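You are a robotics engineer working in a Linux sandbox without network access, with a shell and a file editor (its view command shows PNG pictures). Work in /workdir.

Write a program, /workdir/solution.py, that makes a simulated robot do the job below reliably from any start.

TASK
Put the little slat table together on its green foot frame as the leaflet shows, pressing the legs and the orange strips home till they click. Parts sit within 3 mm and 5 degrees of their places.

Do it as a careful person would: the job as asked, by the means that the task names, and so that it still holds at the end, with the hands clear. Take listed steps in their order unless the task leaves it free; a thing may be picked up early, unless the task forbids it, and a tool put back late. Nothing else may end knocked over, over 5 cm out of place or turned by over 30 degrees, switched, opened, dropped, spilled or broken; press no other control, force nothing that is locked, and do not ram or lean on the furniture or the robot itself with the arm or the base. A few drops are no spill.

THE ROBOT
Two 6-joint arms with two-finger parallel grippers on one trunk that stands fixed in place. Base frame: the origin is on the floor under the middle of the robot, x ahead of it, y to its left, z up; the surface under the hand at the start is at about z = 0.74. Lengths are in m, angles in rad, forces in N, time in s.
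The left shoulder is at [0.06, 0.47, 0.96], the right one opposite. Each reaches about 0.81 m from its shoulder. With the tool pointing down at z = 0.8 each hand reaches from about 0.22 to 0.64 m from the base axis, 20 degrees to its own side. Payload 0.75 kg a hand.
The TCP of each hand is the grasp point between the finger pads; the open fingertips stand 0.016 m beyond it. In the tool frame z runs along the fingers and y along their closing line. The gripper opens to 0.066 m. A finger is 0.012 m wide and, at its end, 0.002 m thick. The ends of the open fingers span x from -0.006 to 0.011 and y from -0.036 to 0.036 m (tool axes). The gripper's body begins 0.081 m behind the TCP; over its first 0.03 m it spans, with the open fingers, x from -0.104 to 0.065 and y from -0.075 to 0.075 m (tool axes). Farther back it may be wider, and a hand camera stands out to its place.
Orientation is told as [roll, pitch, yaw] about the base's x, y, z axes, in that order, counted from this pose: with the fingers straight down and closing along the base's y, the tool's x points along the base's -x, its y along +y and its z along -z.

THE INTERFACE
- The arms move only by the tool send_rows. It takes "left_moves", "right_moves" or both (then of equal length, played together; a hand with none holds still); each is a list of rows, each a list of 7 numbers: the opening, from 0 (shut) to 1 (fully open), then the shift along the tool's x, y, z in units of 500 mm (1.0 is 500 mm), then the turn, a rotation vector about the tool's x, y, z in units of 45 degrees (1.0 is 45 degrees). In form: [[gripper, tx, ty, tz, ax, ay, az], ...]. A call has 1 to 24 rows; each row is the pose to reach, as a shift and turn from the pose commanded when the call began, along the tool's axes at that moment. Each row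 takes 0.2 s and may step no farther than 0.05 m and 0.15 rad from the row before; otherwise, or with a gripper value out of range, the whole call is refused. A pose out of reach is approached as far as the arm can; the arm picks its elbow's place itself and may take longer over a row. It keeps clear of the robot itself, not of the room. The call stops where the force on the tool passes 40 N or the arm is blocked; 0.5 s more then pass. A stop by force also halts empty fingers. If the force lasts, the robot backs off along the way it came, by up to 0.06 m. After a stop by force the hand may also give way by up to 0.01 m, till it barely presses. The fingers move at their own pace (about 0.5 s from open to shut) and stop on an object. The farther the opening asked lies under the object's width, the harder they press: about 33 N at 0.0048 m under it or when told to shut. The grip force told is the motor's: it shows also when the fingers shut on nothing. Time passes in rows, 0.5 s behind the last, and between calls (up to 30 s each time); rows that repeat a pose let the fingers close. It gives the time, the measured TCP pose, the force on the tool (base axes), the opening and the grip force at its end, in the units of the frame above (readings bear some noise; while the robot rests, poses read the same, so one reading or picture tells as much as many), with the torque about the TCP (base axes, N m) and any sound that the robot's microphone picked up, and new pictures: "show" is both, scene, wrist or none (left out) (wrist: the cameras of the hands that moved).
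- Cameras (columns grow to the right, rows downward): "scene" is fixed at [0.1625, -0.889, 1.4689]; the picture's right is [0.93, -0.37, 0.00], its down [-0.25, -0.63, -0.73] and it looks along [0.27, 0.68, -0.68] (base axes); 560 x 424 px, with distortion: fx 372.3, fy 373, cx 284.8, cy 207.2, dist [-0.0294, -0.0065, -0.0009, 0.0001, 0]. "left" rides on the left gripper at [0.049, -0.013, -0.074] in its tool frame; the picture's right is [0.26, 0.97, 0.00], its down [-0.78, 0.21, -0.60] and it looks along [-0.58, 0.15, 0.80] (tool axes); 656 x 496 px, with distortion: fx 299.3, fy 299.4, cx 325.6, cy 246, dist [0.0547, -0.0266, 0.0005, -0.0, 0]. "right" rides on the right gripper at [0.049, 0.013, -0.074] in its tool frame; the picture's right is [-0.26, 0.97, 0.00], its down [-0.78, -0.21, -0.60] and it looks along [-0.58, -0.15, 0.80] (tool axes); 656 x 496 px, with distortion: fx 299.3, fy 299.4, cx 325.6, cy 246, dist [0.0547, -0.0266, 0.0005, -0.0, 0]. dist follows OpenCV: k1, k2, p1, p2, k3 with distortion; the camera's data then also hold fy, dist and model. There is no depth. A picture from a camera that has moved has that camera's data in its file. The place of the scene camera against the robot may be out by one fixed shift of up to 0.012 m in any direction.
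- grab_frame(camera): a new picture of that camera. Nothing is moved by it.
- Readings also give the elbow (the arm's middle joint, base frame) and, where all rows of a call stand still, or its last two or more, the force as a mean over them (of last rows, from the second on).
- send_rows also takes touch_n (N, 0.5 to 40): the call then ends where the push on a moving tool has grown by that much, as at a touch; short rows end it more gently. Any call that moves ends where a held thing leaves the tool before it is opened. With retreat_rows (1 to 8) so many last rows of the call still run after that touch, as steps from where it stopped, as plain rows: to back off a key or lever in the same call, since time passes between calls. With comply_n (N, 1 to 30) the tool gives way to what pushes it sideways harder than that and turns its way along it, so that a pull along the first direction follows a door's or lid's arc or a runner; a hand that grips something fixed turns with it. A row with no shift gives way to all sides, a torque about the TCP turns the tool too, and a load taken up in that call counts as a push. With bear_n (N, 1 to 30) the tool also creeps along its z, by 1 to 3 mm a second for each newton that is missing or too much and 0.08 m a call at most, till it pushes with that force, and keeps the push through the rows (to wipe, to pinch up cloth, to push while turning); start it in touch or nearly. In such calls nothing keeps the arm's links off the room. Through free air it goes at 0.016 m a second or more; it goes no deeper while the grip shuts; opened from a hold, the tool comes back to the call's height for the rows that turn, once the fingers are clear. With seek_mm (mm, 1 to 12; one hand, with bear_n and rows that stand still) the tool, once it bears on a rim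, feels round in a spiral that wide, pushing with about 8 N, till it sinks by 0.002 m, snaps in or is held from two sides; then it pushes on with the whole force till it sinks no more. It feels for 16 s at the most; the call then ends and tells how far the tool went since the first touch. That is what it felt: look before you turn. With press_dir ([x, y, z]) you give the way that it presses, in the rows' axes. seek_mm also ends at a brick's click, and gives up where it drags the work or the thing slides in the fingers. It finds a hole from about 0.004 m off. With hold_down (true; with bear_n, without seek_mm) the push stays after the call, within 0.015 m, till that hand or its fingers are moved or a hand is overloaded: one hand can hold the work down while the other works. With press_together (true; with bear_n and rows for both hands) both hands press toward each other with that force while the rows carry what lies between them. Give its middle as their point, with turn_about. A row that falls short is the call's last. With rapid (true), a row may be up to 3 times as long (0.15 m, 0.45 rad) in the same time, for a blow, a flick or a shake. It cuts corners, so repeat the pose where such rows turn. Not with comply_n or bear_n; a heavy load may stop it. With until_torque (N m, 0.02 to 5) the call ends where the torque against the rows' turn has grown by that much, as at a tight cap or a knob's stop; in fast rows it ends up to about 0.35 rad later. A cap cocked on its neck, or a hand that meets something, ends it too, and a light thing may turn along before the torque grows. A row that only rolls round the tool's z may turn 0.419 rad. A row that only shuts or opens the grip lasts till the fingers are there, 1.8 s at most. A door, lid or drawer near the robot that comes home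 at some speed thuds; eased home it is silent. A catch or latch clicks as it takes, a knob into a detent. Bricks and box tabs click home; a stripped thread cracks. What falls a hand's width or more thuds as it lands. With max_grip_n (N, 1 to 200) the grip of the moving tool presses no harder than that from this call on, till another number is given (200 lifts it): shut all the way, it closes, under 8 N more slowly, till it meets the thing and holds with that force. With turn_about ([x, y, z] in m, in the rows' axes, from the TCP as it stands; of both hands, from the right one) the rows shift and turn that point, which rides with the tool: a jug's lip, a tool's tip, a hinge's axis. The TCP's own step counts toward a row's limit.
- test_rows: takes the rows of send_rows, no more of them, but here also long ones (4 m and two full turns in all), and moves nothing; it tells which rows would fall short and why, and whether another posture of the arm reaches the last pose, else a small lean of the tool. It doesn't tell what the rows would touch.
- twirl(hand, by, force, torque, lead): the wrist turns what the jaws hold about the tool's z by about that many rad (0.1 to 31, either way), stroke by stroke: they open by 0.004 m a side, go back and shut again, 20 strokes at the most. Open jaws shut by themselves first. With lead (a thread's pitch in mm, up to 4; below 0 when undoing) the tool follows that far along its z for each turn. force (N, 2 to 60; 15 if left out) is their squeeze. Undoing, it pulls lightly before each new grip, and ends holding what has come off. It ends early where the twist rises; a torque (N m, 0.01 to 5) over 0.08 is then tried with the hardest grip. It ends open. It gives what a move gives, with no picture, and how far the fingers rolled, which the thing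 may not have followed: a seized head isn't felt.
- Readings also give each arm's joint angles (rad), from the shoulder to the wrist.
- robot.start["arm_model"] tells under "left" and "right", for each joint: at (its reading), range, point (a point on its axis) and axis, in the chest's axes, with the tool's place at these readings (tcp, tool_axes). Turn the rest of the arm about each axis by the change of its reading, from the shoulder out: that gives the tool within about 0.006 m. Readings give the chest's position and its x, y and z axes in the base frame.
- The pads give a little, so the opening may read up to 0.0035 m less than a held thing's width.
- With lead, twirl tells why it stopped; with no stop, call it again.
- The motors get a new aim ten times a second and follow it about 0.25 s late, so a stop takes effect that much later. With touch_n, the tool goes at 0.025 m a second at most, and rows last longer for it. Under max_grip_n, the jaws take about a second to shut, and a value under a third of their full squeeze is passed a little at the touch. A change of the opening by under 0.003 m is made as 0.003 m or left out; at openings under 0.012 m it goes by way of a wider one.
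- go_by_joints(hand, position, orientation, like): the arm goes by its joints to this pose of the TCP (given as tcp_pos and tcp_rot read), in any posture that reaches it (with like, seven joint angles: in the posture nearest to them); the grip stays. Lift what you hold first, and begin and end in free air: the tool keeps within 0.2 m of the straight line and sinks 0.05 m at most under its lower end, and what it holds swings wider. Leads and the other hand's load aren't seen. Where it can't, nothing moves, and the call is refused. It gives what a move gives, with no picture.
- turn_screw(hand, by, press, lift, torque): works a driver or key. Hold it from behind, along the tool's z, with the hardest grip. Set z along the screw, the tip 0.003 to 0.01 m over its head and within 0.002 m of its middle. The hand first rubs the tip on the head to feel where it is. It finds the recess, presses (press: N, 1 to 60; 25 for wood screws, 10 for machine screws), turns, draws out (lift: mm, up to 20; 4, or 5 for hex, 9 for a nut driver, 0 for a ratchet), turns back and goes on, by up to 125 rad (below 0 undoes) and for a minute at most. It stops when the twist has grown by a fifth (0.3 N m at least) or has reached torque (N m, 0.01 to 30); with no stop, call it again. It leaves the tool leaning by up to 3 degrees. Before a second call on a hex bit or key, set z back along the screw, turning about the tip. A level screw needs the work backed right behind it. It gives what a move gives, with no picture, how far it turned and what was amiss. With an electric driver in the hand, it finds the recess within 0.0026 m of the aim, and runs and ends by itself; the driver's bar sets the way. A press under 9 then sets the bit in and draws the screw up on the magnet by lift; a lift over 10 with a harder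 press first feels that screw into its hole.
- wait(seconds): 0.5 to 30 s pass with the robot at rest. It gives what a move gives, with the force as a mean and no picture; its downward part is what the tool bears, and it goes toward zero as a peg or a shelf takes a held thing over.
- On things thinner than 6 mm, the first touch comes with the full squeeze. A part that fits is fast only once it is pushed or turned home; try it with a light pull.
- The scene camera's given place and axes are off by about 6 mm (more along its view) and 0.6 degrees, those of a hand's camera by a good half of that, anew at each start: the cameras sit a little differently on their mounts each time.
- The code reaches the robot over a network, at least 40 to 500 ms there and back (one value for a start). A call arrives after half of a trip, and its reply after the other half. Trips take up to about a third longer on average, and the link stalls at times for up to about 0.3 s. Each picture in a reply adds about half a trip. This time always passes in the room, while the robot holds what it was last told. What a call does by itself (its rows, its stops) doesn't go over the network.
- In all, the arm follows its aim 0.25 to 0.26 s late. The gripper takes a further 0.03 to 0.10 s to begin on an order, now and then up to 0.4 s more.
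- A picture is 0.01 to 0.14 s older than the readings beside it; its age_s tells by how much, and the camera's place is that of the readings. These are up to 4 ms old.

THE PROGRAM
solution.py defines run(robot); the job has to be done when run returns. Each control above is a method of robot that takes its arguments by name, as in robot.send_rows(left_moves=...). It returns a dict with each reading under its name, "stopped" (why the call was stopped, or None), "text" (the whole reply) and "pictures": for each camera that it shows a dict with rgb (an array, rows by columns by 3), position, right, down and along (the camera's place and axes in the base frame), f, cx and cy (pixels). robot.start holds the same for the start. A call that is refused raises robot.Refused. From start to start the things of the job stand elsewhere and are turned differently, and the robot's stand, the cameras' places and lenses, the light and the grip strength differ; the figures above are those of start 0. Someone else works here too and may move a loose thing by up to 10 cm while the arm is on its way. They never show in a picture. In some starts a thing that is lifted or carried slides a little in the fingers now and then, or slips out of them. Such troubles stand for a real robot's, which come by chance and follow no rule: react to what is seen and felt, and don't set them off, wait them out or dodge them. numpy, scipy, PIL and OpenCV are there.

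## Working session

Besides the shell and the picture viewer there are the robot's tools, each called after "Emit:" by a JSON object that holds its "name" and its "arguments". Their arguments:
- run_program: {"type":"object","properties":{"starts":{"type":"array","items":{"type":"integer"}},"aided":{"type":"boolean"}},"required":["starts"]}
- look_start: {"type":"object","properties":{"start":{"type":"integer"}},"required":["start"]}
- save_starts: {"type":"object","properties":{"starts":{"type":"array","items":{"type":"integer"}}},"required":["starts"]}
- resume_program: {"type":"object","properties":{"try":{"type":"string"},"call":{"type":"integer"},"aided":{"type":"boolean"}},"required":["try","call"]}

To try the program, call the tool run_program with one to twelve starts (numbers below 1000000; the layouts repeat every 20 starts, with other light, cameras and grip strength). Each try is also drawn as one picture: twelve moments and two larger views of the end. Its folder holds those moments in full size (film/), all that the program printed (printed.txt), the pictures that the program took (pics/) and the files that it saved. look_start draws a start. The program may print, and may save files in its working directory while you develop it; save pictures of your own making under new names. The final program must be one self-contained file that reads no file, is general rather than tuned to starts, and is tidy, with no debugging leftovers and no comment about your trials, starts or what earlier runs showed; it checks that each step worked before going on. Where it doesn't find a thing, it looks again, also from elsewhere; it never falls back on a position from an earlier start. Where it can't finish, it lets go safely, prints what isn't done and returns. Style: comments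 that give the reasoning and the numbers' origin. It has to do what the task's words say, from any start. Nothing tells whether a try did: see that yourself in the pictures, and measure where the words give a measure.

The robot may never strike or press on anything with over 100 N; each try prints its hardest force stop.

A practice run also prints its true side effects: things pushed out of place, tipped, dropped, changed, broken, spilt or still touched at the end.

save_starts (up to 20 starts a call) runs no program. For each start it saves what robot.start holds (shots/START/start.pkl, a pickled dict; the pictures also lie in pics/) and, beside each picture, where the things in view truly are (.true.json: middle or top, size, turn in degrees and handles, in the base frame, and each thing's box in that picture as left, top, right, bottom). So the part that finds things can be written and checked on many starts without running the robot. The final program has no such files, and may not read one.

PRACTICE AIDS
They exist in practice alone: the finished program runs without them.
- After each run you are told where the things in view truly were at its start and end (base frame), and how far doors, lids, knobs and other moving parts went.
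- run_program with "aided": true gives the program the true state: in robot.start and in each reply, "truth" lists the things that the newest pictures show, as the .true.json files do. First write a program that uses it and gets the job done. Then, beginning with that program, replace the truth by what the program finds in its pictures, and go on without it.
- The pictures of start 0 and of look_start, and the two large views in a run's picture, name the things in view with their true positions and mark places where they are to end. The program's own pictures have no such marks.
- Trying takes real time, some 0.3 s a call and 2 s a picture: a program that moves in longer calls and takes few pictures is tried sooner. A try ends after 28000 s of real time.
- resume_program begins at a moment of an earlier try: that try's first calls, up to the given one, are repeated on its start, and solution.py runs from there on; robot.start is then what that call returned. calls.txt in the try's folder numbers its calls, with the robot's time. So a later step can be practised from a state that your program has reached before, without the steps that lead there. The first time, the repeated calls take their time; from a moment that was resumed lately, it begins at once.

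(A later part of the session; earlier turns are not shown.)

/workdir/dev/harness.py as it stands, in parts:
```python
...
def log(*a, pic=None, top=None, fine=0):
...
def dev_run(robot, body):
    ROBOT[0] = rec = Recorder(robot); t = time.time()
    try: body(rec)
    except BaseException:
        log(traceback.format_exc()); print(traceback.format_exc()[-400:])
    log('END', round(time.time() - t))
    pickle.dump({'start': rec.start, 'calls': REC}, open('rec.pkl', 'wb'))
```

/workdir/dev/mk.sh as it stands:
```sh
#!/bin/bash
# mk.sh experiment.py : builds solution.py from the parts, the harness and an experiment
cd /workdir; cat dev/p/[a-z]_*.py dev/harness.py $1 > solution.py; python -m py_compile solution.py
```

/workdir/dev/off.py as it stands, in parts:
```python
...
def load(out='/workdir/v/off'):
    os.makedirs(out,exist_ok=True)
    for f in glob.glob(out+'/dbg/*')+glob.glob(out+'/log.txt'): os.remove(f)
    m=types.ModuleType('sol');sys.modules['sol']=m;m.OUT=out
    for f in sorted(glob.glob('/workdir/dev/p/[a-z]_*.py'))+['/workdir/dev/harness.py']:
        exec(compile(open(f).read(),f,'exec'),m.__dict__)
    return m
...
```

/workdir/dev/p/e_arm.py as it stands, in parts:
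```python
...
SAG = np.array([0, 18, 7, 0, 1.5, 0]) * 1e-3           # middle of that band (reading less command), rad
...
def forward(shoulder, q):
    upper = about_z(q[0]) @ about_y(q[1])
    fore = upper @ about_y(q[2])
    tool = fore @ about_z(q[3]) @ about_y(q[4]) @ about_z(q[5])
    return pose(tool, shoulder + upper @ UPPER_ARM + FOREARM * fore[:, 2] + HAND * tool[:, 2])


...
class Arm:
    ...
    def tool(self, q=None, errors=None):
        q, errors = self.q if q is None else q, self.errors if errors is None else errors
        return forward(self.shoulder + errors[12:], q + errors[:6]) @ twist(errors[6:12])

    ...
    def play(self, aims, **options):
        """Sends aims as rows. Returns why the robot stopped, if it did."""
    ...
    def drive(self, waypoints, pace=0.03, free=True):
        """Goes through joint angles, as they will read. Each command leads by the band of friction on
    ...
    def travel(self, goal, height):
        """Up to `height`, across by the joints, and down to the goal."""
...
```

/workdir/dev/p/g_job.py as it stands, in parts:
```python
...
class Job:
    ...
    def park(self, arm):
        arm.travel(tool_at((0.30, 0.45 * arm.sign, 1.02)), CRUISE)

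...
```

```bash
cd /workdir; cut -c1-150 runs/013_start112/log.txt | sed 's/step \[[^]]*\] //' | head -64; grep -c . runs/013_start112/log.txt; grep -E "SOUND|END|CHECK" runs/013_start112/log.txt
```

```text
#52 PICK leg 2.548504891762059 
#54 look leg 78 0.89 [0.6 -0.3 1.5 0.2 -1.3 0.0] [001]
#57   nudge [0 1 0] err [0.0 1.2 1.0 0.2 -4.6 2.1] miss [-1.1 -0.4 -0.6 4.6 -0.1 -1.3] 
#58 look leg 65 0.74 [0.4 0.7 0.3 -0.4 1.5 -0.0] [002]
#59   nudge [0 0 1] err [0.1 0.1 0.5 8.3 3.2 -9.8] miss [-0.4 0.5 -0.3 -1.4 -7.7 3.4] 
#60 gripped 0.0143 [0.4 -0.2 0.0 0.8 -7.2 2.1] 
#63 measure leg 53 0.73 46 0.59 [-1.8 1.5 0.2 1.2 -1.4 3.7] [003]
#65   nudge [0 0 0] err [-0.1 0.8 -8.6 -2.5 7.6 1.1] miss [-1.1 0.5 -0.8 2.0 -0.5 1.1] 
#66 measure leg 53 0.73 44 0.74 [-0.2 -0.9 -0.2 0.3 0.1 -1.5] [004]
#67   nudge [0 0 0] err [0.3 -0.3 -0.2 1.1 2.8 -0.5] miss [0.3 -0.4 -0.9 -0.2 -10.8 0.9] 
#68   nudge [0 0 0] err [0.1 0.0 0.2 3.1 -1.9 -2.5] miss [-0.5 -0.6 -1.2 -0.9 -7.1 0.7] 
#69   nudge [0 0 0] err [-0.4 -0.6 1.1 -1.8 -2.9 -3.5] miss [-0.6 0.7 -1.4 4.5 -6.0 -0.5] 
#70   nudge [0 0 0] err [0.1 0.2 0.1 -3.5 -1.0 4.3] miss [-0.3 0.4 -1.1 1.2 -7.3 3.9] 
#71   nudge [0 0 0] err [0.2 0.0 0.1 1.2 -0.4 1.7] miss [-0.2 -0.5 -1.0 -1.7 -7.8 3.2] 
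#72   nudge [0 0 0] err [0.0 0.0 0.0 2.3 -0.2 0.5] miss [-0.2 -0.5 -1.0 -1.7 -7.8 3.2] 
#73   nudge [0 0 0] err [0.1 -0.1 -0.1 2.3 -0.2 0.5] miss [-0.2 -0.5 -1.0 -1.8 -7.7 3.1] 
#74   nudge [0 0 0] err [-0.1 0.0 0.1 -1.6 -0.9 -1.1] miss [-0.4 0.4 -1.1 2.9 -7.1 1.2] 
#75   nudge [0 0 1] err [0.2 -0.1 -13.3 -0.0 6.2 0.1] miss [-2.8 -0.2 -4.7 0.3 4.6 2.0] 
#76   nudge [0 0 1] err [-0.1 0.3 -8.5 1.0 3.2 -1.6] miss [-1.8 -0.2 -2.9 0.5 5.3 1.4] 
#77   nudge [0 0 1] err [0.1 -0.1 -15.6 0.6 10.3 -2.0] miss [-2.3 -0.2 -5.4 1.0 8.5 0.9] 
#78   nudge [0 1 0] err [0.0 -3.6 4.7 0.0 -5.5 -2.7] miss [-0.6 -0.0 -1.3 2.0 1.3 0.2] 
#78 engaged [-0.6 -0.0 -16.3 2.0 1.3 0.2] [-3.9 -3.7 2.5] 
#79 down [-0.8 -0.4 -4.0 0.7 0.2 -0.4] [-0.6 -0.1 1.6] 
#80 down [-0.5 -0.5 -2.9 0.5 -1.3 -0.4] [-5.0 -4.9 3.9] 
#81 push 5 [-1.1 -0.2 -2.9 1.8 1.2 -0.7] [-2.5 -2.1 8.3] 
#82 push 10 [-1.0 -0.2 -2.8 1.6 0.3 -0.7] [2.9 3.4 13.1] 
#83 push 15 [0.2 -0.1 -2.5 2.1 -5.0 -0.5] [1.6 1.0 18.4] 
#84 SOUND ['heard: snap'] 
#84 push 20 [0.7 0.2 -1.4 2.5 -7.4 -0.2] [4.6 3.9 19.8] 
#85 push 25 [4.4 0.3 4.9 1.4 -22.6 0.9] [7.9 9.3 19.5] 
#87 measure leg 52 0.53 51 0.81 [-1.2 -0.6 1.0 2.0 -2.7 -6.3] [005]
#89 PICK leg 1.9926280880344682 
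#91 look leg 78 0.9 [0.7 0.0 1.2 -0.5 -2.2 0.0] [006]
#94   nudge [0 1 0] err [-0.1 -1.2 0.1 5.7 -3.3 -2.4] miss [0.0 -0.9 0.4 4.2 -3.1 -2.4] 
#95 look leg 65 0.81 [0.1 -0.2 -0.2 -0.5 -1.0 0.0] [007]
#96 gripped 0.0146 [-0.2 -1.0 -0.2 4.1 -1.7 2.1] 
#99 measure leg 52 0.85 68 0.59 [0.5 1.2 -0.2 -0.3 1.5 -3.0] [008]
#101 measure leg 52 0.82 54 0.72 [-0.1 0.1 0.1 0.1 0.3 0.4] [009]
#102   nudge [0 0 0] err [0.0 1.0 1.9 -4.7 -4.6 4.0] miss [0.0 0.7 -0.8 3.4 4.2 5.1] 
#103   nudge [0 0 0] err [-0.1 0.3 -1.3 2.9 2.1 -4.8] miss [0.4 -0.4 -0.8 0.7 1.9 -0.1] 
#104   nudge [0 1 0] err [-0.2 0.4 1.6 -2.4 -6.8 -4.5] miss [-1.0 0.6 0.2 5.1 6.8 -1.6] 
#105   nudge [0 0 0] err [0.3 0.4 0.4 -1.5 -3.2 2.8] miss [-0.2 -0.1 -1.6 0.6 3.7 3.9] 
#106   nudge [0 1 0] err [-0.0 -1.0 2.9 -2.3 -3.5 0.9] miss [-0.1 0.4 0.1 2.8 3.0 3.5] 
#107   nudge [0 0 0] err [0.1 0.3 0.1 -0.4 2.1 0.9] miss [0.9 0.0 -1.3 1.3 -1.3 3.8] 
#107 engaged [0.9 0.0 -16.3 1.3 -1.3 3.8] [1.9 3.2 -0.6] 
#108 down [0.2 0.3 -4.2 3.1 1.1 1.8] [-0.1 -0.9 1.4] 
#109 down [0.3 -0.2 -2.2 0.7 -0.7 2.6] [-4.6 -8.6 2.2] 
#110 push 5 [-0.0 -0.0 -2.1 0.6 2.0 2.6] [2.2 3.0 8.3] 
#111 push 10 [0.2 0.2 -1.9 1.2 1.5 2.7] [2.9 5.1 12.5] 
#112 SOUND ['heard: snap'] 
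#112 push 15 [0.4 0.3 -1.1 2.3 3.5 1.6] [3.7 7.5 14.7] 
#113 push 20 [0.4 0.4 -1.1 2.5 3.4 0.9] [2.1 5.6 18.8] 
#114 push 25 [4.6 0.6 5.4 2.0 -12.4 1.8] [5.3 9.4 19.2] 
#116 measure leg 53 0.48 58 0.62 [-0.0 -0.4 0.1 -0.7 3.4 3.3] [010]
#118 PICK leg 0.3142248139989901 
#121 look leg 78 0.91 [0.9 -0.2 0.8 -0.2 1.8 -0.0] [011]
#124   nudge [0 0 1] err [-0.3 0.4 -4.7 -4.3 4.5 -4.2] miss [-0.9 0.4 1.1 -9.3 0.9 7.1] 
#125   nudge [0 0 1] err [0.3 0.0 3.0 0.5 -3.4 -0.8] miss [-1.8 -0.8 -0.5 -6.2 2.8 0.6] 
#126 look leg 79 0.89 [-0.1 -0.0 0.4 -1.6 0.4 -0.0] [012]
#127 gripped 0.0146 [-1.9 -0.8 -0.9 -4.6 1.9 -5.3] 
#130 measure leg 54 0.89 156 0.7 [0.9 1.2 0.2 0.5 -1.1 -3.2] [013]
#132   nudge [0 0 0] err [-1.2 0.4 -0.2 -2.1 2.2 1.9] miss [0.8 1.0 -0.3 7.3 1.0 8.1] 
#133 measure leg 55 0.9 144 0.71 [0.1 -0.1 -0.7 -0.8 -0.6 2.5] [014]
#134   nudge [0 1 0] err [-0.4 3.7 -1.0 2.5 -5.8 -3.9] miss [-1.0 -0.3 1.6 2.6 8.8 1.5] 
104
#84 SOUND ['heard: snap'] 
#112 SOUND ['heard: snap'] 
#143 SOUND ['heard: snap'] 
#173 SOUND ['heard: snap'] 
#179 CHECKPOINT 
#179 END 226 
```

```bash
cd /workdir; sed -n '/^#6[4-7] /p;/^#7[4-8] /p' runs/013_start112/log.txt | grep nudge | cut -c1-120; python - <<'E'
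import pickle,numpy as np
np.set_printoptions(precision=2,suppress=True,linewidth=200)
R=[]
with open('/workdir/runs/013_start112/drive.pkl','rb') as f:
    try:
        while 1: R.append(pickle.load(f))
    except EOFError: pass
for r in R[:26]: print(r[2],r[3][1:3],r[4].round(0),r[5].round(1)[1:3])
E
```

```text
#65   nudge [0 0 0] step [0.0 0.0 0.0 3.5 -9.9 -1.2] err [-0.1 0.8 -8.6 -2.5 7.6 1.1] miss [-1.1 0.5 -0.8 2.0 -0.5 1.1] 
#67   nudge [0 0 0] step [0.0 0.0 0.0 2.6 8.3 0.9] err [0.3 -0.3 -0.2 1.1 2.8 -0.5] miss [0.3 -0.4 -0.9 -0.2 -10.8 0.9] 
#74   nudge [0 0 0] step [0.0 0.0 0.0 -2.6 0.4 -0.1] err [-0.1 0.0 0.1 -1.6 -0.9 -1.1] miss [-0.4 0.4 -1.1 2.9 -7.1 1.2]
#75   nudge [0 0 1] step [0.0 0.0 16.2 1.1 -20.8 1.5] err [0.2 -0.1 -13.3 -0.0 6.2 0.1] miss [-2.8 -0.2 -4.7 0.3 4.6 2.0
#76   nudge [0 0 1] step [0.0 0.0 22.9 -1.4 -18.5 1.7] err [-0.1 0.3 -8.5 1.0 3.2 -1.6] miss [-1.8 -0.2 -2.9 0.5 5.3 1.4
#77   nudge [0 0 1] step [0.0 0.0 17.5 -1.3 -15.2 1.9] err [0.1 -0.1 -15.6 0.6 10.3 -2.0] miss [-2.3 -0.2 -5.4 1.0 8.5 0
#78   nudge [0 1 0] step [0.0 10.4 0.0 -0.6 1.3 2.3] err [0.0 -3.6 4.7 0.0 -5.5 -2.7] miss [-0.6 -0.0 -1.3 2.0 1.3 0.2] 
8 [0.58 1.49] [-3.  9.  1.  3.  6. -0.] [1. 1.]
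1 [0.6 1.5] [-5.  9.  2.  4.  7. -1.] [1.  0.9]
5 [0.69 1.52] [  0.   5.   5.   8.   2. -11.] [1.  0.9]
1 [0.69 1.52] [ 0.  8. 10.  5. -0. -4.] [1. 0.]
1 [0.69 1.52] [ 0. 20. 17.  5.  2. -3.] [ 0. -1.]
3 [0.65 1.5 ] [-0. 41.  9.  4.  7.  2.] [-1. -1.]
11 [0.93 0.88] [ 4.  4. 13. -3.  5.  1.] [1. 1.]
2 [0.96 0.88] [ 0. 13.  6. -2. 10.  0.] [1. 1.]
1 [0.96 0.87] [ 0. 24.  2. -3. 13.  4.] [0. 0.]
1 [0.96 0.87] [ 0. 23. 10.  0.  6. -2.] [0. 0.]
1 [0.96 0.87] [ 0. 24. 10.  6.  6. -5.] [0. 0.]
1 [0.96 0.87] [-0. 23. 11.  2.  1. -7.] [0. 0.]
1 [0.96 0.87] [ 0. 24. 10. -4.  2.  1.] [0. 0.]
1 [0.96 0.87] [ 0. 24. 10. -0.  4.  5.] [0. 0.]
1 [0.96 0.87] [ 0. 24. 10.  5.  5.  2.] [0. 0.]
1 [0.96 0.87] [ 0. 23. 10.  6.  5.  2.] [0. 0.]
1 [0.96 0.87] [-0. 24. 10.  3.  3. -1.] [0. 0.]
1 [0.96 0.87] [ 0. 23. -7. -0. 14. -3.] [0. 1.]
1 [0.96 0.89] [ 0. 24. -2.  4. 11. -5.] [0. 1.]
1 [0.96 0.89] [ 0. 23. -9.  4. 18. -5.] [0. 1.]
1 [0.97 0.9 ] [ 0.  6. 15.  3. -2. -6.] [1. 0.]
4 [0.99 0.9 ] [ 2. 13. -0. -1. 11.  2.] [1.  0.9]
2 [0.99 0.9 ] [ 3. 13. -2.  0. 19.  1.] [0.7 1. ]
1 [1.  0.9] [ 1. 24. 12.  2.  1. -1.] [0. 0.]
3 [0.93 0.82] [ 0. 53. -3. -2. 14.  6.] [-1. -1.]
10 [0.56 1.48] [ 0.  8. -1.  7.  7. -8.] [1. 1.]
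```

```bash
cd /workdir; cat > dev/x3.py <<'E'
def body(robot):
    job=Job(robot);arm=job.right;job.park(arm)
    q=np.array([0.,.72,.87,0,1.4,0]);arm.travel(arm.tool(q),.95);q=arm.q.copy()
    for reps in (1,2,4,8):
        E=[]
        c=q-SAG
        for k in range(10):
            d=np.array([0,0,.02,0,-.02,0])*(1,2,1,0,-1,-2,-1,0,1,0)[k];aim=forward(arm.shoulder,c+d)
            arm.play([aim]*reps);E.append((arm.q-c-d)*1000)
        log(reps,'\n',np.array(E)[:,1:].T.round(0))
    E=[]
    for k in range(6): arm.play([aim]*3);E.append((arm.q-c-d)*1000)
    log('hold\n',np.array(E)[:,1:].T.round(0))
def run(robot): dev_run(robot, body)
E
dev/mk.sh dev/x3.py
```

```text
(no output)
```

Emit:
{"name": "resume_program", "arguments": {"try": "012_start101", "call": 0}}

```text
refused: call: 1 to 14 in that try
```

```bash
cd /workdir; cat runs/014_*/log.txt | sed 's/\.0//g'
```

```text
cat: 'runs/014_*/log.txt': No such file or directory
```

Emit:
{"name": "resume_program", "arguments": {"try": "012_start101", "call": 1}}

```text
start 101: the program ran to its end; ended at 80 s after 50 calls; force stops 0; side effects: none; picture: runs/014_start101/film.png
truly, at the start (base frame, m): foot frame middle [0.398, 0.109, 0.757], turned 109.0 degrees; pegged rail middle [0.368, -0.08, 0.754], turned -100.0 degrees; pegged rail middle [0.372, -0.224, 0.754], turned -84.0 degrees; dark slat middle [0.387, 0.499, 0.756], turned -6.0 degrees; pale slat middle [0.392, 0.549, 0.756], turned -6.0 degrees; pale slat middle [0.382, 0.449, 0.756], turned -6.0 degrees; pale slat middle [0.376, 0.399, 0.756], turned -6.0 degrees; pale slat middle [0.365, 0.3, 0.756], turned -6.0 degrees; dark slat middle [0.371, 0.35, 0.756], turned -6.0 degrees; table leg middle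 [0.587, -0.094, 0.797], turned -100.0 degrees; table leg middle [0.578, -0.143, 0.797], turned -100.0 degrees; table leg middle [0.569, -0.192, 0.797], turned -100.0 degrees; table leg middle [0.56, -0.242, 0.797], turned -100.0 degrees; keeper strip middle [0.384, -0.169, 0.746], turned -90.0 degrees; keeper strip middle [0.419, -0.402, 0.746], turned -6.0 degrees; slat rest middle [0.379, 0.424, 0.746], turned -96.0 degrees
truly, at the end (base frame, m): foot frame middle [0.398, 0.109, 0.757], turned 109.0 degrees; pegged rail middle [0.368, -0.08, 0.754], turned -100.0 degrees; pegged rail middle [0.372, -0.224, 0.754], turned -84.0 degrees; dark slat middle [0.387, 0.499, 0.756], turned -6.0 degrees; pale slat middle [0.392, 0.549, 0.756], turned -6.0 degrees; pale slat middle [0.382, 0.449, 0.756], turned -6.0 degrees; pale slat middle [0.376, 0.399, 0.756], turned -6.0 degrees; pale slat middle [0.365, 0.3, 0.756], turned -6.0 degrees; dark slat middle [0.371, 0.35, 0.756], turned -6.0 degrees; table leg middle [0.587, -0.094, 0.797], turned -100.0 degrees; table leg middle [0.578, -0.143, 0.797], turned -100.0 degrees; table leg middle [0.569, -0.192, 0.797], turned -100.0 degrees; table leg middle [0.56, -0.242, 0.797], turned -100.0 degrees; keeper strip middle [0.384, -0.169, 0.746], turned -90.0 degrees; keeper strip middle [0.419, -0.402, 0.746], turned -6.0 degrees; slat rest middle [0.379, 0.424, 0.746], turned -96.0 degrees
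```

```bash
cd /workdir; cat runs/014_*/log.txt | sed 's/\.0//g'
```

```text
#14 1 
 [[19 19 18 18 18 17 18 18 18 18]
 [8 5 24 21 24 27 6 1 -6 15]
 [-1 -1 -1 -1 -1 -1 -1 -1 -1 -2]
 [0 1 -3 -2 -4 -7 2 2 5 -3]
 [0 0 0 0 0 0 0 0 0 0]] 
#24 2 
 [[18 19 19 18 18 17 18 18 18 18]
 [4 6 19 23 27 29 9 0 -1 19]
 [-2 -2 -2 -2 -2 -2 -2 -2 -2 -2]
 [1 -1 -1 -2 -5 -7 -3 3 3 -2]
 [0 -0 0 0 0 0 0 0 0 0]] 
#34 4 
 [[18 18 18 17 18 17 18 18 18 18]
 [9 10 29 22 16 19 -1 7 9 26]
 [-2 -2 -2 -2 -2 -2 -2 -2 -2 -2]
 [-3 -2 -7 -3 1 -2 4 -2 -2 -5]
 [0 -0 -0 0 0 0 0 0 -0 0]] 
#44 8 
 [[17 18 18 17 16 17 16 17 17 17]
 [11 12 23 31 28 28 11 5 11 19]
 [-2 -2 -2 -2 -3 -3 -3 -3 -3 -3]
 [-4 -4 -6 -9 -7 -9 -4 -0 -3 -2]
 [-0 -0 -1 -0 1 1 1 1 -0 1]] 
#50 hold
 [[17 17 17 17 17 17]
 [19 17 17 17 16 15]
 [-3 -3 -3 -3 -3 -3]
 [-2 -2 -2 -2 -2 -2]
 [1 1 1 1 1 1]] 
#50 END 53 
```

```bash
cd /workdir; ls dev dev/p runs; wc -l dev/p/*.py; cat dev/mk.sh; cat dev/p/a_geo.py dev/p/b_shapes.py
```

```text
dev:
a2.py
a2b.py
a3.py
a4.py
a5.py
a6.py
crop.py
dbg.py
dims.py
e1.py
e2.py
e3.py
e4.py
e5.py
e6.py
e7.py
ev.py
fing.pkl
fing.py
fing2.py
fing3.py
harness.py
k1.py
k2.py
kin0.py
lay.py
lib0.py
mk.sh
mm.py
mont.py
off.py
p
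plan.sh
plot.py
t_dims.py
t_dims2.py
t_drive.py
t_kin.py
t_kin2.py
t_plan.py
t_share.py
t_survey.py
vis0.py
vis1.py
x1.py
x2.py
x3.py

dev/p:
a_geo.py
b_shapes.py
c_vision.py
d_parts.py
e_arm.py
f_plan.py
g_job.py

runs:
002_start1
003_start0
004_start0
004_start20
005_start19
005_start9
006_start16
006_start19
007_start5
008_start5
009_start26
009_start5
010_start1
010_start8
011_start100
011_start102
011_start107
011_start114
011_start115
011_start118
012_start101
012_start112
013_start112
014_start101
   73 dev/p/a_geo.py
  147 dev/p/b_shapes.py
  230 dev/p/c_vision.py
   35 dev/p/d_parts.py
  329 dev/p/e_arm.py
  173 dev/p/f_plan.py
  235 dev/p/g_job.py
 1222 total
#!/bin/bash
# mk.sh experiment.py : builds solution.py from the parts, the harness and an experiment
cd /workdir; cat dev/p/[a-z]_*.py dev/harness.py $1 > solution.py; python -m py_compile solution.py
import itertools
from dataclasses import dataclass, replace

import cv2
import numpy as np
from scipy.spatial import ConvexHull
from scipy.spatial.transform import Rotation

MM = 0.001
DEG = np.pi / 180
AXES = np.eye(3)


class Trouble(Exception):
    """A step did not work."""


# ---------------------------------------------------------------- poses (4 x 4 matrices)

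def pose(rotation=AXES, position=(0, 0, 0)):
    out = np.eye(4)
    out[:3, :3], out[:3, 3] = rotation, position
    return out


def about_y(angle):
    c, s = np.cos(angle), np.sin(angle)
    return np.array([[c, 0, s], [0, 1, 0], [-s, 0, c]])


def about_z(angle):
    c, s = np.cos(angle), np.sin(angle)
    return np.array([[c, -s, 0], [s, c, 0], [0, 0, 1]])


def at(x=0.0, y=0.0, z=0.0, yaw=0.0):
    return pose(about_z(yaw), (x, y, z))


def inverse(a):
    return pose(a[:3, :3].T, -a[:3, :3].T @ a[:3, 3])


def carry(a, points):
    return np.asarray(points) @ a[:3, :3].T + a[:3, 3]


def twist(six):
    """The pose made of a shift and a rotation vector."""
    return pose(cv2.Rodrigues(np.array(six[3:6], float))[0], six[:3])


def untwist(a):
    return np.r_[a[:3, 3], Rotation.from_matrix(a[:3, :3]).as_rotvec()]


def gap(a, b):
    """Shift and turn that lead from pose a to pose b, along the base's axes."""
    return untwist(pose(b[:3, :3] @ a[:3, :3].T, b[:3, 3] - a[:3, 3]))


def heading(a):
    return np.arctan2(a[1, 0], a[0, 0])


def levelled(a):
    return at(*a[:3, 3], heading(a))


def ramp(value, low, high):
    return np.clip((value - low) / (high - low), 0, 1)


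# ---------------------------------------------------------------- shapes
# A model is a list of shapes. A shape tells the edges it shows to an eye, where a sight line runs
# through it, and how far points lie from it, all in its own frame. An edge is (points, direction
# along it, direction out of the shape, cue, size); the cue names what tells inside from outside.

def circle(angles):
    out = np.c_[np.cos(angles), np.sin(angles), np.zeros(len(angles))]
    return out, np.c_[-out[:, 1], out[:, 0], out[:, 2]]


@dataclass(frozen=True)
class Box:
    """Stands on its pose, centred in x and y."""
    place: np.ndarray
    size: tuple
    cue: str = ""
    rounding: float = 0.0

    def corners(self):
        x, y, z = self.size
        return np.array([[-x / 2, -y / 2, 0], [x / 2, y / 2, z]])

    def edges(self, eye):
        ends = self.corners()
        faces = (eye < ends[0], eye > ends[1])
        for along, i, j in ((0, 1, 2), (1, 0, 2)):
            count = max(6, int(self.size[along] / (4 * MM)))
            for side, top in itertools.product((0, 1), (0, 1)):
                if not (faces[side][i] or faces[top][j]):
                    continue
                points = np.empty((count, 3))
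                points[:, along] = np.linspace(ends[0, along] + 3 * MM, ends[1, along] - 3 * MM, count)
                points[:, i], points[:, j] = ends[side, i], ends[top, j]
                out = AXES[i] * (2 * side - 1) + AXES[j] * (2 * top - 1)
                if faces[side][i] and faces[top][j]:
                    # The crease between the lit top and a side: a rounded one shows at its middle.
                    yield points - 0.3 * self.rounding * out, AXES[along], out * [1, 1, -1], "crease", 3 * MM
                else:
                    graze = np.cross(AXES[along], points[0] - eye)
                    graze *= np.sign(graze @ out) / np.linalg.norm(graze)
                    # A lower edge lies in the thing's own shadow: it is trusted only when it is
                    # seen so steeply that the side above it shrinks to a line.
                    cue = self.cue if top or abs(graze[2]) < 0.12 else "under " + self.cue
                    yield points + self.rounding * (graze - out), AXES[along], out, cue, 1.0

    def crossing(self, eye, rays):
        inset = 0.3 * MM + self.rounding / 2
        low, high = self.corners()
        a, b = (low + inset - eye) / rays, (high - inset - eye) / rays
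        return np.minimum(a, b).max(1), np.maximum(a, b).min(1)

    def distance(self, points):
        low, high = self.corners()
        over = np.maximum(low - points, points - high)
        return np.linalg.norm(np.maximum(over, 0), axis=-1) + np.minimum(over.max(-1), 0)


@dataclass(frozen=True)
class Post:
    """An upright cylinder that stands on its pose. Its top may be chamfered."""
    place: np.ndarray
    radius: float
    height: float
    cue: str = ""
    chamfer: tuple = (0.0, 0.0)  # radius lost, height lost

    def edges(self, eye):
        away = np.hypot(eye[0], eye[1])
        front, half = np.arctan2(eye[1], eye[0]), np.arccos(min(1, self.radius / away))
        shaft = self.height - self.chamfer[1]
        if away > 2 * self.radius:
            heights = np.linspace(0, shaft, 2 + max(4, int(shaft / (3 * MM))))[1:-1, None] * AXES[2]
            for out in circle(front + np.array([-half, half]))[0]:
                yield self.radius * out + heights, AXES[2], out, self.cue, self.radius / 2
        if self.cue != "metal":
            # Of a chamfered top, the rim that reaches farther from the eye makes the outline.
            steep = self.chamfer[0] * eye[2] > self.chamfer[1] * away
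            radius, z = (self.radius, shaft) if steep else (self.radius - self.chamfer[0], self.height)
            out, along = circle(front + np.pi + np.linspace(-1, 1, 9))
            yield radius * out + z * AXES[2], along, out, self.cue, self.radius / 4

    def crossing(self, eye, rays):
        inset = 0.3 * MM + self.chamfer[0] / 2
        a, b = (rays[:, :2] ** 2).sum(1), rays[:, :2] @ eye[:2]
        root = np.sqrt(np.maximum(b * b - a * (eye[:2] @ eye[:2] - (self.radius - inset) ** 2), 0))
        low, high = (0.3 * MM - eye[2]) / rays[:, 2], (self.height - inset - eye[2]) / rays[:, 2]
        return (np.maximum((-b - root) / a, np.minimum(low, high)),
                np.minimum((-b + root) / a, np.maximum(low, high)))

    def distance(self, points):
        radial = np.hypot(points[..., 0], points[..., 1]) - self.radius
        upright = np.maximum(-points[..., 2], points[..., 2] - self.height)
        return np.hypot(np.maximum(radial, 0), np.maximum(upright, 0)) + np.minimum(np.maximum(radial, upright), 0)


@dataclass(frozen=True)
class Ring:
    """A level circle: the rim of a hole, or the bright top of a peg or of a leg's shoulder."""
    place: np.ndarray
    radius: float
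    cue: str

    def edges(self, eye):
        if eye[2] > 0.25 * np.linalg.norm(eye):
            out, along = circle(np.linspace(0, 2 * np.pi, 16, endpoint=False))
            yield self.radius * out, along, out, self.cue, min(self.radius, 4 * MM)


def moved(model, by):
    return [replace(shape, place=by @ shape.place) for shape in model]


def solids(model):
    return [shape for shape in model if not isinstance(shape, Ring)]


def unseen(model, eye, points):
    """Which points the model hides from the eye."""
    hidden = np.zeros(len(points), bool)
    for shape in solids(model):
        into = inverse(shape.place)
        origin = carry(into, eye)
        enter, leave = shape.crossing(origin, carry(into, points) - origin + 1e-9)
        hidden |= (enter < leave) & (enter < 1) & (leave > 0)
    return hidden


def outline(model, eye):
    """All edge samples that face the eye, as arrays in the model's frame."""
    columns = [[], [], [], [], []]
    for shape in model:
        if shape.cue:
            turn = shape.place[:3, :3].T
            for points, along, out, cue, size in shape.edges(carry(inverse(shape.place), eye)):
                spread = np.zeros_like(points)
                items = (carry(shape.place, points), (along + spread) @ turn, (out + spread) @ turn,
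                         [cue] * len(points), [size] * len(points))
                for column, item in zip(columns, items):
                    column.append(item)
    return [np.concatenate(column) for column in columns]


def clearance(points, model):
    """Least distance between the points (last but one axis) and the model."""
    return np.min([shape.distance(carry(inverse(shape.place), points)).min(-1) for shape in solids(model)], axis=0)
```

```bash
cd /workdir; cat dev/p/c_vision.py dev/p/d_parts.py
```

```text
# ---------------------------------------------------------------- pictures
# Colour cues run from 0 to 1. Pictures are first scaled so that the table is a neutral grey of 150;
# then the parts show as about: green (90, 170, 115), orange (245, 145, 95), pale wood (245, 210, 145)
# and dark wood (150, 115, 98). Strong light washes orange and pale wood out till they look alike,
# so in a search both count as "warm", and size tells them apart.

def saturation(c):
    return (c[..., 0] - c[..., 2]) / (c[..., 0] + 8)


def redness(c):
    return (c[..., 0] - c[..., 1]) / (c[..., 0] + 8)


def brightness(c):
    return np.log(c.mean(-1) + 10)


def green(c):
    return ramp((c[..., 1] - np.maximum(c[..., 0], 0.9 * c[..., 2])) / (c[..., 1] + 12), 0.08, 0.24)


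def warm(c):
    return ramp((c[..., 1] - c[..., 2]) / (c[..., 1] + 8) + 0.25 * np.log((c[..., 0] + 1) / 150), 0.18, 0.27)


def brown(c):
    return ramp(redness(c), 0.05, 0.14) * (1 - warm(c))


CUES = {
    "green": green,
    "orange": lambda c: ramp(saturation(c), 0.15, 0.45) * ramp(redness(c), 0.05, 0.28),
    "pale": lambda c: ramp(saturation(c), 0.05, 0.30) * brightness(c) / 2,
    "brown": lambda c: ramp(saturation(c), 0.0, 0.25),
    "crease": lambda c: 2 * brightness(c),
    "bright": lambda c: 1.5 * brightness(c),
    "hole": lambda c: -1.5 * brightness(c),
    "black": lambda c: -1.5 * brightness(c) - green(c),
    "finger": lambda c: -1.5 * brightness(c) - 2 * np.ptp(c, axis=-1) / (c.max(-1) + 20),
}


class Picture:
    def __init__(self, data):
        rgb = np.asarray(data["rgb"], np.float32)
        # Much of any picture is grey table, which shows the camera's exposure and colour cast.
        sample = rgb[::4, ::4].reshape(-1, 3)
        grey = sample[(np.ptp(sample, axis=1) < 0.25 * sample.max(1)) & (sample.max(1) > 70) & (sample.max(1) < 245)]
        level = grey.mean(1, keepdims=True)
        self.rgb = rgb * 150 / np.median(grey / level * np.percentile(level, 60), axis=0).astype(np.float32) if len(grey) else rgb
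        self.focal = np.array([data["f"], data.get("fy", data["f"])])
        self.centre = np.array([data["cx"], data["cy"]])
        self.dist = np.array(data.get("dist", np.zeros(5)), float)
        self.covered = np.zeros(self.rgb.shape[:2], np.uint8)

    def project(self, points):
        """Pixels of points given in the camera's frame; what lies outside the view stays outside."""
        xy = np.clip(points[..., :2] / np.maximum(points[..., 2:], 1e-3), -1.6, 1.6)
        x, y = xy[..., 0], xy[..., 1]
        k1, k2, p1, p2, k3 = self.dist
        square = np.minimum(x * x + y * y, 2.2)
        gain = 1 + square * (k1 + square * (k2 + square * k3))
        return np.stack([x * gain + 2 * p1 * x * y + p2 * (square + 2 * x * x),
                         y * gain + 2 * p2 * x * y + p1 * (square + 2 * y * y)], -1) * self.focal + self.centre

    def colours(self, pixels):
        return cv2.remap(self.rgb, pixels.astype(np.float32), None, cv2.INTER_LINEAR, borderMode=cv2.BORDER_REPLICATE)

    def shows(self, points):
        """Which points lie inside the picture and are not covered."""
        limit = np.array(self.covered.shape[::-1]) - 4
        pixels = self.project(points)
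        index = np.clip(pixels, 0, limit).astype(int)
        return ((points[..., 2] > 0.02) & (pixels > 3).all(-1) & (pixels < limit).all(-1)
                & (self.covered[index[..., 1], index[..., 0]] == 0))

    def cover(self, corners):
        """Leaves out of account what lies behind the convex body with these corners (camera's frame)."""
        share = np.linspace(0, 1, 9)[:, None, None, None]
        points = (corners[:, None] * share + corners[None] * (1 - share)).reshape(-1, 3)
        points = points[points[:, 2] > 0.004]
        if len(points):
            pixels = points[:, :2] / points[:, 2:] * self.focal * 1.015 + self.centre  # 1.015: the lens's mean bulge
            hull = cv2.convexHull(np.round(pixels).astype(np.int32))
            cv2.fillConvexPoly(self.covered, hull, 1)
            cv2.polylines(self.covered, [hull], True, 1, 9)

    def steps(self, pixels, normals, cues, reach):
        """The three likeliest edges on each pixel's normal, as offsets and merits (0 to 1)."""
        span = np.arange(-reach - 4, reach + 4.01, 0.5)
        line = pixels[:, None] + span[None, :, None] * normals[:, None]
        aside = 0.8 * (normals[:, ::-1] * [-1, 1])[:, None]
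        profile = (self.colours(line) + self.colours(line + aside) + self.colours(line - aside)) / 3

        def slide(values, kernel):
            return cv2.filter2D(values, -1, np.array([kernel], np.float32), borderType=cv2.BORDER_REPLICATE)

        # The cue says whether a step goes the right way; the colour's slope says exactly where it is.
        rightness = np.ones(profile.shape[:2], np.float32)
        for cue in set(cues) - {"metal"}:
            inside = CUES[cue.split()[-1]](profile[cues == cue])
            rightness[cues == cue] = slide(inside, [0.5] * 4 + [0] * 3 + [-0.5] * 4)
        slope = np.linalg.norm(slide(profile, np.array([-1, -2, -1.5, 0, 1.5, 2, 1]) / 4.5), axis=-1)
        before, here, after = slope[:, 6:-8], slope[:, 7:-7], slope[:, 8:-6]
        offsets = span[7:-7] + 0.5 * np.clip(0.5 * (before - after) / np.minimum(before - 2 * here + after, -1e-6), -0.5, 0.5)
        peak = (here > before) & (here >= after) & (here > 3)  # under 3 grey levels it is grain
        merits = peak * np.clip(rightness[:, 7:-7], 0, 1) * here / (here + 8)
        best = np.argsort(-merits * np.exp(-0.5 * (offsets / reach) ** 2), axis=1)[:, :3]
        return np.take_along_axis(offsets, best, 1), np.take_along_axis(merits, best, 1)


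@dataclass
class Fit:
    pose: np.ndarray         # of the model, in the camera's frame
    information: np.ndarray  # what the picture alone tells of a twist of that pose
    points: np.ndarray       # the edge samples in view, in the model's frame
    along: np.ndarray        # their directions
    found: np.ndarray        # which of them lie on an edge of the picture

    def share(self, which=slice(None)):
        """The part of the samples that was found; a handful of samples counts for little."""
        return self.found[which].sum() / (len(self.found[which]) + 3)


def fit_edges(picture, samples, guess, sigma, reach):
    """Moves a model till its edges lie on the picture's. `samples` gives the edge samples for an
    eye, `sigma` how far `guess` may be off (m and rad, model's axes), `reach` the first search (px)."""
    offset, prior = np.zeros(6), np.diag(np.asarray(sigma, float) ** -2)
    while True:
        last = reach <= 2
        current = guess @ twist(offset)
        edges = samples(inverse(current)[:3, 3])
        seen = carry(current, edges[0])
        use = picture.shows(seen) & (np.maximum(edges[4] * picture.focal[0] / np.abs(seen[:, 2]), 3) >= reach)
        if reach < 6:
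            use &= ~np.char.startswith(edges[3], "under") | (edges[3] == "under orange")
        points, along, out, cues = (column[use] for column in edges[:4])
        if len(points) < 6:
            if last:
                return Fit(current, np.zeros((6, 6)), points, along, np.zeros(len(points), bool))
            reach = max(2, reach / 2)
            continue
        pixels = picture.project(seen[use])
        normals = (picture.project(carry(current, points + 1e-4 * along)) - pixels)[:, ::-1] * [-1, 1]
        outward = picture.project(carry(current, points + 1e-4 * out)) - pixels
        normals *= (np.sign((normals * outward).sum(1)) / (np.linalg.norm(normals, axis=1) + 1e-12))[:, None]
        offsets, merits = picture.steps(pixels, normals, cues, reach)

        def across(six):
            return ((picture.project(carry(guess @ twist(six), points)) - pixels) * normals).sum(1)

        slopes = np.stack([(across(offset + 1e-6 * unit) - across(offset)) / 1e-6 for unit in np.eye(6)], 1)
        for width in np.array([0.6, 0.45, 0.3, 0.25, 0.25]) * reach:
            misses = across(offset)[:, None] - offsets
            weights = merits / (1 + (misses / width) ** 2) ** 2
            pick = weights.argmax(1)[:, None]
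            miss, weight, merit = (np.take_along_axis(a, pick, 1)[:, 0] for a in (misses, weights, merits))
            weight = weight / max(1, reach / 4) ** 2  # a sample counts as good to about 1 px at the end
            information = slopes.T @ (slopes * weight[:, None])
            offset = offset - np.linalg.solve(information + prior, slopes.T @ (weight * miss) + prior @ offset)
        if last:
            return Fit(guess @ twist(offset), information, points, along, (np.abs(miss) < 1) & (merit > 0.15))
        reach = max(2, reach / 2)


def fit_model(picture, model, guess, sigma, reach, screens=()):
    """Fits a model; `screens` are further shapes, in its frame, that may hide it."""
    def samples(eye):
        edges = outline(model, eye)
        free = ~unseen([*model, *screens], eye, edges[0])
        return [column[free] for column in edges]

    return fit_edges(picture, samples, guess, sigma, reach)


class TopView:
    """Pictures laid onto a level plane, for finding things by their colour and footprint."""
    CELL = 3 * MM

    def __init__(self, views, x_range, y_range, z):
        self.xs, self.ys = np.arange(*x_range, self.CELL), np.arange(*y_range, self.CELL)
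        grid = np.stack(np.meshgrid(self.xs, self.ys, [z], indexing="ij"), -1)[:, :, 0]
        self.rgb = np.zeros(grid.shape, np.float32)
        sharpest = np.zeros(grid.shape[:2])
        for picture, camera in views:
            seen = carry(inverse(camera), grid)
            sharpness = picture.shows(seen) * (camera[2, 3] - z) / np.linalg.norm(seen, axis=-1) ** 3
            better = sharpness > sharpest
            self.rgb[better] = picture.colours(picture.project(seen))[better]
            sharpest = np.maximum(sharpest, sharpness)
        self.known = (sharpest > 0).astype(np.float32)
        self.z = z

    def cells(self, place, model, margin):
        grid = np.stack(np.meshgrid(self.xs, self.ys, [0.0], indexing="ij"), -1)
        return clearance(grid, footprint(moved(model, place))) < margin

    def strike_out(self, place, model):
        """What has been recognised is no evidence for anything else."""
        self.rgb[self.cells(place, model, 5 * MM)] = 128

    def find(self, model, cue, step=2 * DEG):
        """The best place for the model's footprint and its score: 1 when it is wholly seen and filled
        with the colour, and a 9 mm band along its sides and across its ends is free of it."""
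        colour = cue(self.rgb) * self.known
        steps = np.arange(-54, 55) * self.CELL
        grid = np.stack(np.meshgrid(steps, steps, [0.0], indexing="ij"), -1)

        def mean_over(values, cells):
            return cv2.filter2D(values, -1, (cells / cells.sum()).astype(np.float32), borderType=cv2.BORDER_CONSTANT)

        best = (-np.inf, None)
        for yaw in np.arange(0, np.pi, step):
            local = carry(at(yaw=-yaw), grid)
            away, length = clearance(local, footprint(model)), np.abs(local[:, :, 0, 0])
            inside, band = away < -0.5 * MM, (away > 3 * MM) & (away < 12 * MM)
            ends = band & (length > length[inside].max() + 4 * MM) & (np.abs(local[:, :, 0, 1]) < 9 * MM)
            score = mean_over(2 * colour - self.known, inside) - mean_over(colour, band) - 0.5 * mean_over(colour, ends)
            i, j = np.unravel_index(score.argmax(), score.shape)
            if score[i, j] > best[0]:
                best = (float(score[i, j]), at(self.xs[i], self.ys[j], 0, yaw))
        return best


def footprint(model):
    """The model's boxes, drawn out far up and down."""
    return [Box(at(z=-2 - box.place[2, 3]) @ levelled(box.place), (*box.size[:2], 4.0)) for box in model if isinstance(box, Box)]


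# ---------------------------------------------------------------- the kit
# Sizes as measured in close-up pictures. Each part's frame lies in the middle of its underside,
# with x along its length; the foot frame's x runs along its crossbar.

TABLE = 0.74
BAR_X, SOCKET_Y = 0.095, 0.068
PEGS = (np.arange(6) - 2.5) * 0.034
SOCKET_TOP = 0.034
LEG_BODY, SPIGOT = 0.090, 0.012
LEG_SEAT = 0.012
RAIL_SEAT = LEG_SEAT + LEG_BODY
RAIL_BODY, PEG = 0.014, 0.014
SLAT_BODY = 0.008
REST_TOP = TABLE + 0.012

FRAME = [Box(at(), (2 * BAR_X, 0.022, 0.012), "green", 2 * MM)]
for _x in (-BAR_X, BAR_X):
    FRAME.append(Box(at(_x), (0.026, 0.200, 0.012), "green", 2 * MM))
    for _y in (-SOCKET_Y, SOCKET_Y):
        FRAME.append(Post(at(_x, _y, 0.012), 0.012, SOCKET_TOP - 0.012, "black"))
        FRAME.append(Ring(at(_x, _y, SOCKET_TOP), 0.0087, "hole"))
LEG = [Post(at(), 0.008, LEG_BODY, "metal"), Ring(at(z=LEG_BODY), 0.008, "bright"),
       Post(at(z=LEG_BODY), 0.005, SPIGOT, "black", (1.6 * MM, 3.3 * MM))]
RAIL = [Box(at(), (0.204, 0.022, RAIL_BODY), "green")]
RAIL += [Ring(at(x, 0, RAIL_BODY), 0.0058, "hole") for x in (-SOCKET_Y, SOCKET_Y)]
RAIL += [Post(at(x, 0, RAIL_BODY), 0.003, PEG, "", (1.2 * MM, 4 * MM)) for x in PEGS]
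RAIL += [Ring(at(x, 0, RAIL_BODY + PEG), 0.0018, "bright") for x in PEGS]
STRIP = [Box(at(), (0.204, 0.018, 0.012), "orange")]
HOLDER = [Box(at(), (0.200, 0.055, 0.026), "pale")]


def slat(cue):
    return [Box(at(), (0.240, 0.030, SLAT_BODY), cue)] + [Ring(at(x, 0, SLAT_BODY), 0.0038, "hole") for x in (-BAR_X, BAR_X)]
```

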